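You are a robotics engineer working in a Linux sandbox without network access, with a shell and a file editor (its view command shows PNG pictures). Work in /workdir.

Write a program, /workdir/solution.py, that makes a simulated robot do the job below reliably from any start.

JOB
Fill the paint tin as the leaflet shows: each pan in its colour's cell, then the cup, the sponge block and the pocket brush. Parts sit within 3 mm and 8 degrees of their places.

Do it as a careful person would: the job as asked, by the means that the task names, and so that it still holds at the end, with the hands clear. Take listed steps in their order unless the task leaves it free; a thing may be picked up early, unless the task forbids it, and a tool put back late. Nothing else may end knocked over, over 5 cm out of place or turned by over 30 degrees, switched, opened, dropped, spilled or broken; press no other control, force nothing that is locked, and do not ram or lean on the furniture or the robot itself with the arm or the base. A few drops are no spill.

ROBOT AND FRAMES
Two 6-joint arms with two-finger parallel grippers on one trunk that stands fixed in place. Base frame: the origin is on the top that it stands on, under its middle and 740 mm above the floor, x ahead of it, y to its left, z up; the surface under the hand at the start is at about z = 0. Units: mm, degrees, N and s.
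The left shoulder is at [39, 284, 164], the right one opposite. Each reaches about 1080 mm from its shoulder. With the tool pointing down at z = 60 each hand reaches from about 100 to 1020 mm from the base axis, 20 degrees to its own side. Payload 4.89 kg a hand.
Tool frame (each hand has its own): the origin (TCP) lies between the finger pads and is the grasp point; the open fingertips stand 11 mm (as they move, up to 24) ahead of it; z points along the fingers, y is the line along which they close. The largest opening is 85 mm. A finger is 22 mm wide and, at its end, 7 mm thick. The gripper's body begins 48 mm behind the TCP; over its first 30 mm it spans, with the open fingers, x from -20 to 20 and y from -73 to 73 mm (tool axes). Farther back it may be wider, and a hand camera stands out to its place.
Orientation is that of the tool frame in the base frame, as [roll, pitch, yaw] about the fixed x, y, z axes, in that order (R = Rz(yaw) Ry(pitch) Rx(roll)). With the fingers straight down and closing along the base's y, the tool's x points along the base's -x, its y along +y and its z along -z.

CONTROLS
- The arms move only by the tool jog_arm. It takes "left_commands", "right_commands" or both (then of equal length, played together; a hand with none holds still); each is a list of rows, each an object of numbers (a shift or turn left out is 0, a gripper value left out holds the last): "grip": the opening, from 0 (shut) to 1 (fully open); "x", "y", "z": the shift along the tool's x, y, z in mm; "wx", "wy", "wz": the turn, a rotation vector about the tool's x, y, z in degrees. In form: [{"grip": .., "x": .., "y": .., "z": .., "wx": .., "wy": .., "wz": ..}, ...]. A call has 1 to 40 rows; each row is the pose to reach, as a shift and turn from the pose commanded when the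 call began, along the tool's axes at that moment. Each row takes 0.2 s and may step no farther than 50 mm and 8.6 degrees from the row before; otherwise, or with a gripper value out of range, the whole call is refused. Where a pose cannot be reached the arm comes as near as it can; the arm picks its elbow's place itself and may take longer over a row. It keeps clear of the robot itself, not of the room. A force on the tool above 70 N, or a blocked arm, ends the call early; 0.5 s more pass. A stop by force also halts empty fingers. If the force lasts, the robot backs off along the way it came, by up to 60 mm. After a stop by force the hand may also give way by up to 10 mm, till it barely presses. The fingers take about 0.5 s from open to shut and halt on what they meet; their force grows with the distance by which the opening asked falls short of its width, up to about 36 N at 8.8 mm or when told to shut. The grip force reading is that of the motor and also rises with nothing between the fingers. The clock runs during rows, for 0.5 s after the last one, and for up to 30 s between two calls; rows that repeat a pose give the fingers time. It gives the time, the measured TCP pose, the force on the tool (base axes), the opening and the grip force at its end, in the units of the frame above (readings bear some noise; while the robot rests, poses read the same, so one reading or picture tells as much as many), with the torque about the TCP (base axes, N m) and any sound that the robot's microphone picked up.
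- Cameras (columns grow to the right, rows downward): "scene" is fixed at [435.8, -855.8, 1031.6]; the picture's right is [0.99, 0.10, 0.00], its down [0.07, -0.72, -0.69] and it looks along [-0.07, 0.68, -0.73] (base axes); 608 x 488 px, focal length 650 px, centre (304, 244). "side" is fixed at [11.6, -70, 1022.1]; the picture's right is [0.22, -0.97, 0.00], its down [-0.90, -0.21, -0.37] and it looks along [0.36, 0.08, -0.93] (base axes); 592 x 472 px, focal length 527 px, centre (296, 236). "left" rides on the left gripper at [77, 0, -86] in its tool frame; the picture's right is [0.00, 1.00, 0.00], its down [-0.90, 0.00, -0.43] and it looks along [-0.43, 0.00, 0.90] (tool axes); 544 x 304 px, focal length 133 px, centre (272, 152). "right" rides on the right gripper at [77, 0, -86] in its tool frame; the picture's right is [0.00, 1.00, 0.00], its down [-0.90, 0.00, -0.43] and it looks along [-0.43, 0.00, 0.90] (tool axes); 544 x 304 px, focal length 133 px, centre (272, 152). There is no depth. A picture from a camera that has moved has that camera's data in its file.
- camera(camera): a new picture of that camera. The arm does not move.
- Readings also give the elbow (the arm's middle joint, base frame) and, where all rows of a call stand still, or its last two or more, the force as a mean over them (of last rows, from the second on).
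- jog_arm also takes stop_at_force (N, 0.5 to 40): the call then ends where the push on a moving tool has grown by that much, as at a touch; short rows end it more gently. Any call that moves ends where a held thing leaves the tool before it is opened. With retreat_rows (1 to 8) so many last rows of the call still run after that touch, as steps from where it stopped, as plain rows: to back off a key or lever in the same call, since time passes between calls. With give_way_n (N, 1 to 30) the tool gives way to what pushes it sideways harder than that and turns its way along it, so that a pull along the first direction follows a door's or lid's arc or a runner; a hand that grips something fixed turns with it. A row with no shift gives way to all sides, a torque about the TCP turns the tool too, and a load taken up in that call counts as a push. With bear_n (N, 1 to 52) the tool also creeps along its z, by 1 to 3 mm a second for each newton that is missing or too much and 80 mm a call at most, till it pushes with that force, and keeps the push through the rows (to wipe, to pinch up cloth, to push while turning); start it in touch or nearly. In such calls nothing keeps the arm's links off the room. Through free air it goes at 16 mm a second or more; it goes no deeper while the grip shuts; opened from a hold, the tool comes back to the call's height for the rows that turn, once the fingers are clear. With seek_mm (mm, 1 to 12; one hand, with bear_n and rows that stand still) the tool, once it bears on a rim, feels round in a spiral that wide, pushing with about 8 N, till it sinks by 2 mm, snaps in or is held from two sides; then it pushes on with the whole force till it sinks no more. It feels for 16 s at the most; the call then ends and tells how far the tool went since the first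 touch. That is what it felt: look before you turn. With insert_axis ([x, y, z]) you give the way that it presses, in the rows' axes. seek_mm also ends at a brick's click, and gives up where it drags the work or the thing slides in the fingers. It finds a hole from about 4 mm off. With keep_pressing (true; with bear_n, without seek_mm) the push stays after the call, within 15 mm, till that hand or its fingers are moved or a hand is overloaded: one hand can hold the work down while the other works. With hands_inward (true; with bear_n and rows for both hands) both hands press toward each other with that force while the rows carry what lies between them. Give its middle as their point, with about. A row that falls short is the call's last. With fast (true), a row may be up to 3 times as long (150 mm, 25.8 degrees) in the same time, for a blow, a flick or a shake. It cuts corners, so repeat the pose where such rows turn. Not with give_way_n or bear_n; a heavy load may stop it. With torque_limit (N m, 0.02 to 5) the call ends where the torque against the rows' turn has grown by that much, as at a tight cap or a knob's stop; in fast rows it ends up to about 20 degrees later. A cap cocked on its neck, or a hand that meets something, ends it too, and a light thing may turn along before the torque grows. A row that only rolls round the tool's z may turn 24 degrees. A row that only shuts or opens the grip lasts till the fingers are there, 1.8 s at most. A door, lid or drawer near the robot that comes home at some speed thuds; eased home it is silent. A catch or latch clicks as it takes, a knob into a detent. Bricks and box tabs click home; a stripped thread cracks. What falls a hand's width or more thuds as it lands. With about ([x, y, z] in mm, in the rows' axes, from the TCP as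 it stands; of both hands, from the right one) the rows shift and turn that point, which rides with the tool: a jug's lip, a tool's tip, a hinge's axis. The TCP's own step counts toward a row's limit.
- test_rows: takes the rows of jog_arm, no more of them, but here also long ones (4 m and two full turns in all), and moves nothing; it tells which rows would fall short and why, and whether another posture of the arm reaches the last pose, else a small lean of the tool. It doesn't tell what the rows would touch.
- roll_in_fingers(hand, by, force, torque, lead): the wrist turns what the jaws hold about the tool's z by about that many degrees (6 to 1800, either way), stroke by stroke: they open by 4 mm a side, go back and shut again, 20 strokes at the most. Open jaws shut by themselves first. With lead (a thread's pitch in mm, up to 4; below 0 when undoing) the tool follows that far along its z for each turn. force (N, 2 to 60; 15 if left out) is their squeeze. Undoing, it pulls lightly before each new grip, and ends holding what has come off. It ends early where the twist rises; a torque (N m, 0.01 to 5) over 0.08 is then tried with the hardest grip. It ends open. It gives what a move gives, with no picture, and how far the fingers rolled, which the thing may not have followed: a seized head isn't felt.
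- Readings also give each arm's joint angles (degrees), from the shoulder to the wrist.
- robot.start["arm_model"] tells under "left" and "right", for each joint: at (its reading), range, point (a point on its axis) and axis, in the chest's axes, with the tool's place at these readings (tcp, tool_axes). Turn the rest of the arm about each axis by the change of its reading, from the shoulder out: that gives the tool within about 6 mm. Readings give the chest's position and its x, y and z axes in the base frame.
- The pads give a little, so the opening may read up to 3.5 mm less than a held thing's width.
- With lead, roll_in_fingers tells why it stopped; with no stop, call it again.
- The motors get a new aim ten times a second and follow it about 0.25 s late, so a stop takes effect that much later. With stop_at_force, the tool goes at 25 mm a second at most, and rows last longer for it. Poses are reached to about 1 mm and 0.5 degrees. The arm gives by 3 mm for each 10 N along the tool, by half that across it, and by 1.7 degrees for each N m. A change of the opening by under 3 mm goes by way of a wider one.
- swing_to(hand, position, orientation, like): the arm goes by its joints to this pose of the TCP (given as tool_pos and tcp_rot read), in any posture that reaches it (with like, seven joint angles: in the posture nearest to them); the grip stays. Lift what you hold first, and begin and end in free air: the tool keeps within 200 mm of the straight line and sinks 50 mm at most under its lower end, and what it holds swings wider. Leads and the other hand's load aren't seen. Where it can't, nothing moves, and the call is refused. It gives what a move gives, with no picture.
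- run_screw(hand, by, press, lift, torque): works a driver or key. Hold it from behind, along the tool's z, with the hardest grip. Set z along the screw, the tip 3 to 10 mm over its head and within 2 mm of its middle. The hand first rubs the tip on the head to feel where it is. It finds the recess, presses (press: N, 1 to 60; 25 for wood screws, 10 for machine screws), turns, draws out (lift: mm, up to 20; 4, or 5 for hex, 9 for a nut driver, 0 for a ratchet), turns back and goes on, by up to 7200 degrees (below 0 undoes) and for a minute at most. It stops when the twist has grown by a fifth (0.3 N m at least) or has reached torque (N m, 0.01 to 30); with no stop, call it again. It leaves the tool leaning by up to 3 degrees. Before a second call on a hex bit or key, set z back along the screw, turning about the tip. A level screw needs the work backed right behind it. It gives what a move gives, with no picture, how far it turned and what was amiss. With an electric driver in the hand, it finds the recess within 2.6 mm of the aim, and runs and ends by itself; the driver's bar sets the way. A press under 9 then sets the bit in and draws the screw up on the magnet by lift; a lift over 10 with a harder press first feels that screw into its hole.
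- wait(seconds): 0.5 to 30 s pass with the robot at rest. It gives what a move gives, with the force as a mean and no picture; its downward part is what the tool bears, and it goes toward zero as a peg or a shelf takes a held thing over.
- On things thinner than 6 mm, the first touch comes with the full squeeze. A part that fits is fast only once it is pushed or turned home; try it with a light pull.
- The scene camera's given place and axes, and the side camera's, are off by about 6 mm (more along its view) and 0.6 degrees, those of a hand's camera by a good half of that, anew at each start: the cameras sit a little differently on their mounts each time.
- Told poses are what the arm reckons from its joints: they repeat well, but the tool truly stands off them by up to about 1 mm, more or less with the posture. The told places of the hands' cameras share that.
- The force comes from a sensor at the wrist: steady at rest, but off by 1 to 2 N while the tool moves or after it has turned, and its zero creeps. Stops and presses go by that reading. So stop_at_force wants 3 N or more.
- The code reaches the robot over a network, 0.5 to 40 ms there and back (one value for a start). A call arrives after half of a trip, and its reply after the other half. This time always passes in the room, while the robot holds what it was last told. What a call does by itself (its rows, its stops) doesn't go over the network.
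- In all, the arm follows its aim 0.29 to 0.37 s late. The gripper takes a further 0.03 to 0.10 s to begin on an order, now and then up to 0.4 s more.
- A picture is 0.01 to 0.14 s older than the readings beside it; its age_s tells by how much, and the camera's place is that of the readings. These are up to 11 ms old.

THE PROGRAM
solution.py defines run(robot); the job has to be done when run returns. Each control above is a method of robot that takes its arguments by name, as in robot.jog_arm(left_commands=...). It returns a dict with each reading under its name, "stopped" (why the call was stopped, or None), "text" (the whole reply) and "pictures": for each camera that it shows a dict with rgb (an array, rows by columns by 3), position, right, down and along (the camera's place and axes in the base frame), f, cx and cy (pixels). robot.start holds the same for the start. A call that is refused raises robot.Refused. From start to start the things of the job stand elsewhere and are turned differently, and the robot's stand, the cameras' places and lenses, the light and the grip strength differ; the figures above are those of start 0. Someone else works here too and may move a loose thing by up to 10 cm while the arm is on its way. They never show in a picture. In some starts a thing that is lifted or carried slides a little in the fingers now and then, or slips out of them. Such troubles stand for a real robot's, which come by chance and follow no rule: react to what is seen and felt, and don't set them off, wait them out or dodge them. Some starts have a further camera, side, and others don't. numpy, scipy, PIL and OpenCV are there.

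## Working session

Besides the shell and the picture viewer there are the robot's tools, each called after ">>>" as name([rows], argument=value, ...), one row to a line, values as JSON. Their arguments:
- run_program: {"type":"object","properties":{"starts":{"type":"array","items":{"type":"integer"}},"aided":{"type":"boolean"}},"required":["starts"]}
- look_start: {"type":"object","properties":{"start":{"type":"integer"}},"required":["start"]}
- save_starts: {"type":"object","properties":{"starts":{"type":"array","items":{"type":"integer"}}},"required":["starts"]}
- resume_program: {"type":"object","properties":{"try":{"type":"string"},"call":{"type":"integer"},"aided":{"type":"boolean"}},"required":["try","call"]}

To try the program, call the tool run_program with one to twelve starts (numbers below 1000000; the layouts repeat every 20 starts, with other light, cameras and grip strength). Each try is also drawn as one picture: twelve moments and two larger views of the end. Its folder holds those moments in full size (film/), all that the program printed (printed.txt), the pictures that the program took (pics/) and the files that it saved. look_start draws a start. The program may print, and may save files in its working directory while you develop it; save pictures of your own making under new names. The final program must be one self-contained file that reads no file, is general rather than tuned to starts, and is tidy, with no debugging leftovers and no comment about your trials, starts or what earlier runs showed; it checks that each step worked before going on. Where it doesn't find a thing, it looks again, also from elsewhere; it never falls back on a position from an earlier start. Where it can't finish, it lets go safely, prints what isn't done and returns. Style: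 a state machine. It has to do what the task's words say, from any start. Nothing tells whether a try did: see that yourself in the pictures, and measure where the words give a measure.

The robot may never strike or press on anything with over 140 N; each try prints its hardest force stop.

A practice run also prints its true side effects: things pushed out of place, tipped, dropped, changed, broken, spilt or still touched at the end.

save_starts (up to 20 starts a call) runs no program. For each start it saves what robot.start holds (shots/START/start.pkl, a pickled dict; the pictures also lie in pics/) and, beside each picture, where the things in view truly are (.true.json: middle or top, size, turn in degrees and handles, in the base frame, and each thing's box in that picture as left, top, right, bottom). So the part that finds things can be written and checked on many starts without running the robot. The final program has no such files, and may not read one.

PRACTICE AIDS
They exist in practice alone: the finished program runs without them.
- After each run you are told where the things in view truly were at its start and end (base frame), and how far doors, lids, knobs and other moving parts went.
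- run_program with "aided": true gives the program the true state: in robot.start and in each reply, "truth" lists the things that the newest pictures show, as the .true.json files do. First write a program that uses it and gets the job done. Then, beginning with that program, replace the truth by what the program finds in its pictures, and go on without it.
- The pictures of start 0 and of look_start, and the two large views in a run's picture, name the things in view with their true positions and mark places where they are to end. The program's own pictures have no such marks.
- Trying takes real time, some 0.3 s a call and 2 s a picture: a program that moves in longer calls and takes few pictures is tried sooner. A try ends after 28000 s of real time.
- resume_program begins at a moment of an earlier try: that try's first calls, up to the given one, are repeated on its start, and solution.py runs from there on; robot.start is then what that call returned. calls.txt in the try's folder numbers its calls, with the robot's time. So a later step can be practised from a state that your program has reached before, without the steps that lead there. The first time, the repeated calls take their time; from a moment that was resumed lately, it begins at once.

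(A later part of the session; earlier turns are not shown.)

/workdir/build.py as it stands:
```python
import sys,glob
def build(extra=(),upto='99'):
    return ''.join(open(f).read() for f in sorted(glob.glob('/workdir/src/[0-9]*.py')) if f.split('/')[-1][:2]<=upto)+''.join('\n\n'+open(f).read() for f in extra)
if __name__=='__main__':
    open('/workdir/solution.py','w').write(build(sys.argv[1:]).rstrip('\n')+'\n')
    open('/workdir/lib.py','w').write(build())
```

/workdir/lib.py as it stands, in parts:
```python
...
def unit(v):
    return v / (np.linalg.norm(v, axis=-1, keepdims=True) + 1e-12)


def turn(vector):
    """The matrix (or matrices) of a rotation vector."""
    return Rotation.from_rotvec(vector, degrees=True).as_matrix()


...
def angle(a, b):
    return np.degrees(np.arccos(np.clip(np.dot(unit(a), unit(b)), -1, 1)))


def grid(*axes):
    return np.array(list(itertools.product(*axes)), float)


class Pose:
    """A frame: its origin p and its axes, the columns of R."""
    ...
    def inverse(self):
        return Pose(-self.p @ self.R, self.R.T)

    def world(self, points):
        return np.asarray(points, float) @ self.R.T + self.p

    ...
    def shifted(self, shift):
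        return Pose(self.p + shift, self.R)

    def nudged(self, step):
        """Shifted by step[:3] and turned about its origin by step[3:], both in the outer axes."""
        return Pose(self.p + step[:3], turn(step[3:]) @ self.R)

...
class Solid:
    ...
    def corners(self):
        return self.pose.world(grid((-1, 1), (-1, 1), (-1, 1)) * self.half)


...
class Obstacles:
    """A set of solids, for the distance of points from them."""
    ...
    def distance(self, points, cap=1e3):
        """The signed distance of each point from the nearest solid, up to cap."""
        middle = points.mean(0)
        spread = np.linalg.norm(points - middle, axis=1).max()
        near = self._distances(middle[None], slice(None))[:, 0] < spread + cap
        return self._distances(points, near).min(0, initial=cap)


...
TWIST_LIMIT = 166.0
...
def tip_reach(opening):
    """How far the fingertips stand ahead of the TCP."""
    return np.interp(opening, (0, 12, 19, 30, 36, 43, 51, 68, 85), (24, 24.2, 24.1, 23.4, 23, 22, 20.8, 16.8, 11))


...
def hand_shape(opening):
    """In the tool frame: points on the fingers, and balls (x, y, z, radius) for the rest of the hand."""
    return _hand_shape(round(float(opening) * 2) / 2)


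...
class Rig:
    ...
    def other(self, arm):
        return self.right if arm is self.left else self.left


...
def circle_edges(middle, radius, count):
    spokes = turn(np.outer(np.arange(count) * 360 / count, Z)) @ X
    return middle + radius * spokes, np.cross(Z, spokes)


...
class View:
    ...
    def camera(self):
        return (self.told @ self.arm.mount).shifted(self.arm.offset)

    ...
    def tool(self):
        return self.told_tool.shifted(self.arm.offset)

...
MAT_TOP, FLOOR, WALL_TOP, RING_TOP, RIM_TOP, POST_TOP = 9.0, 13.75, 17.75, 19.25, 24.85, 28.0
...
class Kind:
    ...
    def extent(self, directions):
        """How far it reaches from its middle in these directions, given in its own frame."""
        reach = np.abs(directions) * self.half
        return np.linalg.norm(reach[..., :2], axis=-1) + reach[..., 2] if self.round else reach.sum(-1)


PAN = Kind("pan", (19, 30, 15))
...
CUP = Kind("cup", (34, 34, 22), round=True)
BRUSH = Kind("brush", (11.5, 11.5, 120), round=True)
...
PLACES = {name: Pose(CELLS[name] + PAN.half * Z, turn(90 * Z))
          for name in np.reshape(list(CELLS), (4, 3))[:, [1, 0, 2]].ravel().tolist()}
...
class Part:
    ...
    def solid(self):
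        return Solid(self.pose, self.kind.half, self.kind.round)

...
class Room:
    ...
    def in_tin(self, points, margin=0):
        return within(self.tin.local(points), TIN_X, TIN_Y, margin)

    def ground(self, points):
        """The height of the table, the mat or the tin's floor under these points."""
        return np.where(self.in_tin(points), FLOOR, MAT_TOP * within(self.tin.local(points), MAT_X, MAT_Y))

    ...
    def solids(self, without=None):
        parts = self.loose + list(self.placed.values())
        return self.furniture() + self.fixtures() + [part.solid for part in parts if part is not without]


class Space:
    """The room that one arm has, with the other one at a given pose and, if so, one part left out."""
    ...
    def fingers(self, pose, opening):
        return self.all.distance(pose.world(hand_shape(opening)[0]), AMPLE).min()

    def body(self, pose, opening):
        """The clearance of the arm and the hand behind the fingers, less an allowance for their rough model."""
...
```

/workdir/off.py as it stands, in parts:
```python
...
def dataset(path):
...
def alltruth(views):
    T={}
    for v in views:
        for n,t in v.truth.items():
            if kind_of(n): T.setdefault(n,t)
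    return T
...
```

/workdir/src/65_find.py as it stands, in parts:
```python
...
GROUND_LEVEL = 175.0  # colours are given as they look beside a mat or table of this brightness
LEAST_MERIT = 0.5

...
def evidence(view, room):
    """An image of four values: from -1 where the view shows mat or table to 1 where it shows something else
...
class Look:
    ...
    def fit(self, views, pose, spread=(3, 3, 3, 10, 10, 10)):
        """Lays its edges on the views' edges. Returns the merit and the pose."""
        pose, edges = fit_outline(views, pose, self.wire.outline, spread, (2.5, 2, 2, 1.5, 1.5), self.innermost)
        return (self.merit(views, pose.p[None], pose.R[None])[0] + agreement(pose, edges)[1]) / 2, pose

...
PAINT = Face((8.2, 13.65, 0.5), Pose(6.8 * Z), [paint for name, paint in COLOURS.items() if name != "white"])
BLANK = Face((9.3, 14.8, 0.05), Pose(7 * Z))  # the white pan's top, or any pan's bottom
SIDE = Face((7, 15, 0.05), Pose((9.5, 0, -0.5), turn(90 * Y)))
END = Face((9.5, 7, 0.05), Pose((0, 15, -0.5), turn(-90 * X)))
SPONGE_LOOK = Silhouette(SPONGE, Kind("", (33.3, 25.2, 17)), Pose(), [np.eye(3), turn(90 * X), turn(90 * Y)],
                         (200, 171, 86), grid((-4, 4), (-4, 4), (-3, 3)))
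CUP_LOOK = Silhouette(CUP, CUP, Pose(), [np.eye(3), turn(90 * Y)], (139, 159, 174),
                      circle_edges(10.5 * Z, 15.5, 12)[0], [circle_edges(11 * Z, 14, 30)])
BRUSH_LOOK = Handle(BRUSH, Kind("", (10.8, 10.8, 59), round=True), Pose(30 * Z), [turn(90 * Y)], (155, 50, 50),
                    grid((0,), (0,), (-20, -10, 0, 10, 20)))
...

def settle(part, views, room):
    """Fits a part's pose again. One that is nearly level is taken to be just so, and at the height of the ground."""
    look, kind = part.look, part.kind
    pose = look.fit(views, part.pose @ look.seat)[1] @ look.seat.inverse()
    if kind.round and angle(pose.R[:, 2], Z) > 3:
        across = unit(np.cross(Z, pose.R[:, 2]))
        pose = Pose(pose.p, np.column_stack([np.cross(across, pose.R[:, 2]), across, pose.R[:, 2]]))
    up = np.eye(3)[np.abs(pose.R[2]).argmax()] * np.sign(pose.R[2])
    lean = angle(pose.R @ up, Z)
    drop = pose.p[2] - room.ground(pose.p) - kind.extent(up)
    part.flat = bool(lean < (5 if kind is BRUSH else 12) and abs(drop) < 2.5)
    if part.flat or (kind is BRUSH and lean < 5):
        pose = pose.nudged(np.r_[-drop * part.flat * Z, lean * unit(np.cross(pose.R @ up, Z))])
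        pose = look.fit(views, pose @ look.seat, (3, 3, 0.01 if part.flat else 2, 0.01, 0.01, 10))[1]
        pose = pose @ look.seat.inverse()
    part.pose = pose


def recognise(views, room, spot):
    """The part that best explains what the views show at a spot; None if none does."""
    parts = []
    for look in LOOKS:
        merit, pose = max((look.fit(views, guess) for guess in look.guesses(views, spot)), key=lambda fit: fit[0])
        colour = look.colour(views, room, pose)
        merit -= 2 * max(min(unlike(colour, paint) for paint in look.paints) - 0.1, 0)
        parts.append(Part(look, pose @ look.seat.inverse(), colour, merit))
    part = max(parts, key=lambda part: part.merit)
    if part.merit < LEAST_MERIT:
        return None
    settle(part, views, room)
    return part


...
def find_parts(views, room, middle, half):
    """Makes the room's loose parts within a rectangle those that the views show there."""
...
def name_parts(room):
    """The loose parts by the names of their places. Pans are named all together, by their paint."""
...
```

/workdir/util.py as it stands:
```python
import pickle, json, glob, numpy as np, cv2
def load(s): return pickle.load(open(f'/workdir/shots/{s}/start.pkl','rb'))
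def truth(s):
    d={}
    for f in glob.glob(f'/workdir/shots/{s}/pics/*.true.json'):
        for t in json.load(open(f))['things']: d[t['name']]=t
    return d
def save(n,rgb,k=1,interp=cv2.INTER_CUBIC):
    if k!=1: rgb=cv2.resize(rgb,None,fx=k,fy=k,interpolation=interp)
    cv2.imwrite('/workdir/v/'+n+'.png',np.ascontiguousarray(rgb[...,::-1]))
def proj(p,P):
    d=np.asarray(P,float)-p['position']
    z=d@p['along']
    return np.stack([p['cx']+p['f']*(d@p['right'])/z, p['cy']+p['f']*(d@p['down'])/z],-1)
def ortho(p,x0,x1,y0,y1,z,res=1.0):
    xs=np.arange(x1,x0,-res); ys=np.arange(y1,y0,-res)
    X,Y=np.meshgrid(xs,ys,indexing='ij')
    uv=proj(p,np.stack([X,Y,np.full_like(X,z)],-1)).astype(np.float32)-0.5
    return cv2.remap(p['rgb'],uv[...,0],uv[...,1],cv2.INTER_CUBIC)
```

```bash
cd /workdir && python3 - <<'E'
p='src/65_find.py'; s=open(p).read()
a=s.index('def settle('); b=s.index('def recognise')
s=s[:a]+'''def settle(part, views, room):
    """Fits a part's pose again. It is taken to lie level on the ground unless it clearly leans on something."""
    look, kind = part.look, part.kind
    merit, pose = look.fit(views, part.pose @ look.seat)
    part.pose = pose = pose @ look.seat.inverse()
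    if kind.round and part.tilt > 3:
        across = unit(np.cross(Z, pose.R[:, 2]))
        part.pose = pose = Pose(pose.p, np.column_stack([np.cross(across, pose.R[:, 2]), across, pose.R[:, 2]]))
    up = np.eye(3)[np.abs(pose.R[2]).argmax()] * np.sign(pose.R[2])
    lean = angle(pose.R @ up, Z)
    drop = pose.p[2] - room.ground(pose.p) - kind.extent(up)
    raised = kind is BRUSH and drop > 4
    level = pose.nudged(np.r_[0, 0, 0, lean * unit(np.cross(pose.R @ up, Z))])
    if not raised:
        sight = np.mean([(pose.p - view.camera.p) / (view.camera.p - pose.p)[2] for view in views], 0)
        level = level.shifted(drop * sight)
    for _ in range(2):
        level_merit, level = look.fit(views, level @ look.seat, (3, 3, 2 if raised else 0.01, 0.01, 0.01, 10))
        level = level @ look.seat.inverse()
    around = np.vstack([pose.world(1.2 * kind.skin), pose.p])
    propped = np.ptp(room.ground(around)) > 0 or room.in_tin(around, 10).any()
    is_level = level_merit > merit - (0.25 if not propped else 0.1 if lean < 12 and abs(drop) < 2.5 else 0.02)
    part.pose, part.flat = level if is_level else pose, is_level and not raised


'''+s[b:]
s=s.replace("LEAST_MERIT = 0.5","LEAST_MERIT = 0.47")
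open(p,'w').write(s)
E
cat > src/70_grips.py <<'E'
# ---------------------------------------------------------------------------------------------------------------------
# Grips
# ---------------------------------------------------------------------------------------------------------------------

HOVER = 46.0  # nothing on the mat or in the tin stands as high
STEEPEST = 56.0  # the tool's greatest lean at a grip
BRUSH_DEPTH = 3.5  # how far the fingertips reach past the brush's axis


@dataclass
class Plan:
    """One move of a part: straight to its place in the tin, or else to a free spot, the right way up."""
    arm: Arm
    grip: Pose  # the tool in the part's frame
    width: float
    taking: float  # the opening on the way down to the part
    leaving: float  # the opening that lets it go
    goal: Pose  # the part's pose at the end
    final: bool


def way_up(tool):
    """The most upward direction along the pads."""
    return unit(Z - tool.R[2, 1] * tool.R[:, 1])


def hover(tool, opening, load=None):
    """The pose drawn back along the pads till the fingers and what they hold are above everything."""
    points = hand_shape(opening)[0] if load is None else np.vstack([hand_shape(opening)[0], load])
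    up = way_up(tool)
    return tool.shifted(max(HOVER - tool.world(points)[:, 2].min(), 24) / up[2] * up)


def grip_axes(part):
    """The ways to hold a part from above: the tool's axes in its frame, and the width between the pads."""
    kind = part.kind
    closings = circle_edges(np.zeros(3), 1, 12)[0] if kind.round else [X, -X, Y, -Y]
    for closing in closings:
        for approach in turn(np.outer(np.arange(0, 360, 7.5), closing)) @ Z:
            if angle(part.pose.R @ approach, -Z) <= STEEPEST and abs(part.pose.R[2] @ closing) < 0.65:
                yield np.column_stack([np.cross(closing, approach), closing, approach]), 2 * kind.extent(closing)


def grip_pose(axes, width, depth):
    """The tool in a part's frame, with the fingertips that far past the part's middle."""
    return Pose((depth - tip_reach(width)) * axes[:, 2], axes)


def stroke_is_clear(space, tool, openings, margin):
    """Whether the hand can come down to a pose, and open and shut there."""
    up = way_up(tool)
    poses = [tool.shifted(height * up) for height in (0, 5, 11, 18)] + [hover(tool, max(openings))]
    return (all(space.fingers(tool, opening) >= margin for opening in openings)
            and all(space.fingers(pose, max(openings)) >= margin for pose in poses[1:])
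            and all(space.body(pose, max(openings)) >= margin for pose in poses[::2]))


def places(room, name):
    """The poses in which a part sits right in the tin. The brush is let go just over its cradles, since the rows of
    pans leave the fingers no room to open between them."""
    place = room.tin @ PLACES[name]
    if name == BRUSH.name:
        return [place.shifted((FLOOR + 2 * PAN.half[2] + 1 + BRUSH_DEPTH - POST_TOP) * Z)]
    return [place @ Pose(R=turn(yaw * Z)) for yaw in np.arange(0, 360, 30 if name == CUP.name else 180)]


def free_spots(room, part):
    """Spots on the mat with room all round, the nearest to the part first."""
    points = room.tin.world(grid(np.arange(-25, 160, 15), np.arange(-315, 316, 15), (MAT_TOP + 12,)))
    others = [solid for solid in room.solids(part) if solid.corners()[:, 2].max() > MAT_TOP + 1]
    roominess = Obstacles(others).distance(points, 25 + 2 * part.kind.half.max())
    order = np.argsort(np.linalg.norm(points - part.pose.p, axis=1) - 12 * roominess)
    chosen = []
    for point in points[order][roominess[order] > part.kind.half.max() + 10]:
        if all(np.linalg.norm(point - other) > 70 for other in chosen):
            chosen.append(point)
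    return [point * (1, 1, 0) + MAT_TOP * Z for point in chosen[:5]]


def stances(part):
    """The axes, but for a turn about the vertical, in which to put a part down: upright, or half way there."""
    if part.kind is BRUSH:
        return [turn(90 * Y)]
    return [np.eye(3)] if part.tilt < 125 else [turn(90 * Y), turn(-90 * Y)]


def on_spots(room, part, stance):
    height = part.kind.extent(stance[2])
    return [Pose(spot + height * Z, turn(yaw * Z) @ stance)
            for spot in free_spots(room, part) for yaw in np.arange(0, 360, 30)]


def strain(arm, tool):
    """How awkward a pose is for an arm."""
    posture = arm.posture(tool)
    if posture is None or abs(posture.twist) > TWIST_LIMIT:
        return np.inf
    lean = angle(tool.R[:, 2], -Z)
    return lean + lean ** 2 / 50 + 0.04 * abs(posture.twist) + 15 * abs(tool.R[2, 1]) + 0.03 * abs(tool.p[1] - arm.base[1])


def plans(room, rig, part, name):
    """The moves that bring a part nearer to its place, the best first."""
    spaces = {arm: Space(room, arm, part, rig.other(arm).park) for arm in rig.arms}
    rounds = [(False, on_spots(room, part, stance)) for stance in stances(part)]
    if name and (part.kind is BRUSH or (part.flat and part.tilt < 5)):
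        rounds.insert(0, (True, places(room, name)))
    depths = (BRUSH_DEPTH,) if part.kind is BRUSH else (4, 3, 2, 1, 0, -1.5, -3)
    for margin, (final, goals) in itertools.product((1.4, 0.3), rounds):
        options = []
        for arm, (axes, width) in itertools.product(rig.arms, grip_axes(part) if goals else ()):
            grip = grip_pose(axes, width, 0)
            if angle(goals[0].R @ axes[:, 2], -Z) <= (16 if final else STEEPEST) and abs(goals[0].R[2] @ axes[:, 1]) < 0.1:
                cost = strain(arm, part.pose @ grip) + angle(goals[0].R @ axes[:, 2], -Z) ** 2 / 40
                options.append((cost + 4 * (part.kind is PAN and width < 25), arm, axes, width))
        for cost, arm, axes, width in sorted(options, key=lambda option: option[0]):
            if cost < np.inf:
                yield from plans_with(spaces[arm], part, axes, width, depths, goals, final, margin)


def plans_with(space, part, axes, width, depths, goals, final, margin):
    """The move, if there is one, with this arm and these axes of the tool: as deep a grip as there is room for."""
    leaving = width + (4 if final else 8)
    middle = grip_pose(axes, width, 0)
    if space.body(part.pose @ middle, width) < margin - 3:
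        return
    goals = sorted(goals, key=lambda goal: strain(space.arm, goal @ middle) + 0.2 * np.linalg.norm(goal.p - goals[0].p))
    goals = list(itertools.islice((goal for goal in goals if space.body(goal @ middle, leaving) >= margin), 4))
    for depth, play in itertools.product(depths if goals else (), (14, 9, 5)):
        grip = grip_pose(axes, width, depth)
        if stroke_is_clear(space, part.pose @ grip, (width, width + play), margin):
            for goal in goals:
                if stroke_is_clear(space, goal @ grip, (width, leaving), min(margin, 0.9 if part.kind is BRUSH else 9)):
                    yield Plan(space.arm, grip, width, width + play, leaving, goal, final)
                    return


E
python3 build.py && python3 t10.py; cat > t14.py <<'E'
from off import *
NAMES={PAINT:'paint',BLANK:'blank',SIDE:'side',END:'end',SPONGE_LOOK:'sponge',CUP_LOOK:'cup',BRUSH_LOOK:'brush'}
for s in (0,7,8,12):
    rig,room,views=dataset(s); T=alltruth(views); sv=[v for v in views if v.tag=='survey']
    for v in sv: v.evidence=evidence(v,room)
    find_parts(sv,room,room.tin.world((95,0,0)),(230,520)); N=name_parts(room)
    for n,p in [(None,p) for p in room.loose if p not in N.values()]+[(n,N[n]) for n in PLACES if n in N]:
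        t0=time.time(); pl=next(plans(room,rig,p,n),None)
        if pl is None: print(s,n,'NO PLAN',p.pose.p.round(),round(time.time()-t0,1)); continue
        a,b=p.pose@pl.grip,pl.goal@pl.grip; depth=pl.grip.p@pl.grip.R[:,2]+tip_reach(pl.width)
        if s==0 or not pl.final or angle(a.R[:,2],-Z)>1 or time.time()-t0>1: print(s,n,p.pose.p.round(),round(p.tilt),pl.arm.side,pl.final,pl.width,pl.taking,round(depth,1),'lean',round(angle(a.R[:,2],-Z)),round(angle(b.R[:,2],-Z)),pl.goal.p.round(),round(time.time()-t0,1))
        if n: room.loose.remove(p); p.pose=room.tin@PLACES[n]; room.placed[n]=p
E
python3 t14.py
```

```text
0 13 missing set() [('yellow p', 'paint', 'yellow', 0.61, [0.9, 0.9, -0.5], 0, 0), ('black pa', 'paint', 'black', 0.55, [0.0, 0.6, 0.1], 0, 28)]
1 13 missing set() [('close', 'grey pai', 'paint', 0.8, [1.9, -0.2, 0.6], 7, -1, 0)]
10 12 missing set() [('black pa', 'paint', 'black', 0.87, [0.8, 0.4, -1.0], 12, 0), ('teal pai', 'paint', 'teal', 0.76, [2.7, -6.9, -12.1], -5, 27), ('close', 'teal pai', 'paint', 0.87, [0.4, -1.3, -1.0], -6, 1, 27), ('yellow p', 'paint', 'yellow', 0.58, [-0.2, -0.5, -0.5], 0, 0)]
12 12 missing set() [('yellow p', 'paint', 'yellow', 0.61, [-0.1, 2.4, -0.5], 0, 0)]
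13 12 missing set() [('yellow p', 'paint', 'yellow', 0.72, [1.2, 3.2, 6.0], 24, 0)]
14 12 missing set() [('yellow p', 'paint', 'yellow', 0.6, [1.2, -0.1, -0.5], 0, 0)]
4 12 missing set() [('false', 'paint', array([469., 337.,  10.]), np.float64(0.52))]
5 12 missing set() []
7 12 missing set() [('purple p', 'side', None, 1.0, [-2.9, 0.2, -0.5], 0, 90), ('close', 'purple p', 'side', 1.02, [-2.1, 0.3, -0.5], 0, 0, 90), ('black pa', 'paint', 'black', 0.82, [0.4, -0.3, -0.9], 9, 0)]
8 13 missing set() [('white pa', 'blank', None, 0.95, [-0.7, 0.1, 0.3], 5, 0), ('pink pai', 'blank', 'white', 0.93, [-0.1, 1.1, -0.5], 0, 180)]
150 [[ -2.89  -6.9  -12.11  -4.52  -7.15   0.55]
 [ -1.18  -0.91  -0.51  -0.47  -0.98   0.65]
 [  0.06   0.15  -0.5    0.     0.     0.85]
 [  1.11   1.14   0.26   0.53   0.86   0.99]
 [  2.66   3.18   5.95  24.3    3.94   1.05]]
79 [[-2.11 -1.94 -1.75 -5.81 -2.32  0.65]
 [-1.09 -1.32 -0.51 -2.43 -1.52  0.75]
 [-0.01  0.21 -0.5   0.    0.    0.87]
 [ 1.16  1.17  0.48  1.19  1.09  1.01]
 [ 1.86  1.78  0.58  6.85  1.93  1.06]]
0 None NO PLAN [426. 432.   9.] 0.3
0 None [ 427. -331.    9.] 90 right False 30.0 44.0 -3.0 lean 45 45 [ 386. -264.   16.] 0.1
0 yellow [482. 401.  16.] 0 left True 19.0 33.0 2.0 lean 0 0 [320. 113.  21.] 0.2
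0 white [ 509. -285.   13.] 22 right False 19.0 33.0 3.0 lean 13 15 [ 386. -264.   16.] 0.1
0 pink [ 412. -167.   17.] 0 right True 19.0 33.0 2.0 lean 0 0 [320.  41.  21.] 0.2
0 red [528. 324.   7.] 0 left True 30.0 44.0 2.0 lean 0 0 [320.  65.  21.] 0.0
0 purple [392. 309.  16.] 0 left True 30.0 44.0 2.0 lean 0 0 [320.  17.  21.] 0.0
0 teal [246. 287.  16.] 0 left True 19.0 33.0 0.0 lean 7 8 [262. 113.  21.] 0.1
0 blue [ 481. -176.   17.] 0 right True 30.0 44.0 2.0 lean 0 0 [262. 137.  21.] 0.0
0 green [ 350. -126.   16.] 0 right True 30.0 44.0 2.0 lean 0 0 [262.  89.  21.] 0.0
0 grey [ 208. -203.   14.] 31 right False 19.0 33.0 -0.0 lean 2 30 [ 266. -204.   16.] 0.1
0 black [209. 187.  14.] 28 left False 30.0 39.0 3.0 lean 22 15 [265. 231.  16.] 0.0
0 cup [ 307. -301.   20.] 0 right True 34.0 48.0 4.0 lean 0 0 [322. -27.  25.] 0.1
0 sponge block [ 455. -234.   18.] 0 right True 26.0 40.0 3.0 lean 0 0 [260. -27.  23.] 0.1
0 brush [390. 360.  23.] 90 left True 11.5 25.5 3.5 lean 0 0 [291.  77.  33.] 0.0
7 None [ 461. -110.    9.] 90 right False 30.0 35.0 -3.0 lean 38 53 [ 366. -264.   16.] 0.2
7 white [ 194. -370.   17.] 0 right False 19.0 33.0 2.0 lean 22 23 [ 261. -340.   16.] 0.1
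7 orange [ 192. -316.   16.] 0 right False 19.0 33.0 3.0 lean 15 15 [ 216. -325.   16.] 0.1
7 pink [ 244. -421.   17.] 0 right True 19.0 33.0 -1.5 lean 15 15 [ 269. -110.   21.] 0.1
7 green [ 339. -471.   11.] 19 right False 30.0 44.0 4.0 lean 14 8 [ 336. -415.   16.] 0.0
7 brown [270. 297.   7.] 0 left True 30.0 44.0 0.0 lean 7 8 [212. -86.  21.] 0.1
7 black [181. 158.  16.] 9 left False 30.0 44.0 4.0 lean 2 8 [215. 155.  16.] 0.0
7 cup [ 200. -247.   20.] 0 right True 34.0 39.0 -1.5 lean 8 8 [ 272. -178.   25.] 0.1
8 None [ 402. -329.    9.] 90 right False 30.0 44.0 -3.0 lean 45 45 [ 401. -264.   16.] 0.1
8 None [ 491. -296.   17.] 5 right False 30.0 44.0 4.0 lean 3 8 [ 401. -264.   16.] 0.0
8 teal [426. 320.  16.] 0 left True 19.0 24.0 -1.5 lean 15 15 [261. 112.  21.] 1.0
8 black [248. 267.  16.] 0 left True 30.0 44.0 0.0 lean 8 8 [262.  16.  21.] 0.2
8 sponge block [ 506. -237.   14.] 25 right False 34.0 48.0 3.0 lean 5 23 [ 446. -234.   18.] 0.1
12 yellow [515. 260.   8.] 0 left True 19.0 28.0 -1.5 lean 15 15 [270.  63.  21.] 0.6
12 pink [ 229. -257.   17.] 0 right True 19.0 33.0 0.0 lean 8 8 [270.  -9.  21.] 0.1
12 purple [199. 145.  16.] 0 right True 30.0 44.0 -3.0 lean 15 15 [270. -33.  21.] 1.0
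12 green [ 209. -334.   16.] 0 right False 30.0 44.0 -0.0 lean 30 30 [ 216. -314.   16.] 0.1
12 grey [ 156. -207.   13.] 28 right False 19.0 33.0 -0.0 lean 3 30 [ 216. -209.   16.] 0.1
12 black [188. 242.  16.] 0 left True 30.0 44.0 0.0 lean 8 8 [212. -33.  21.] 0.1
12 sponge block [ 401. -372.   14.] 18 right False 34.0 48.0 4.0 lean 4 15 [ 396. -314.   18.] 0.0
```

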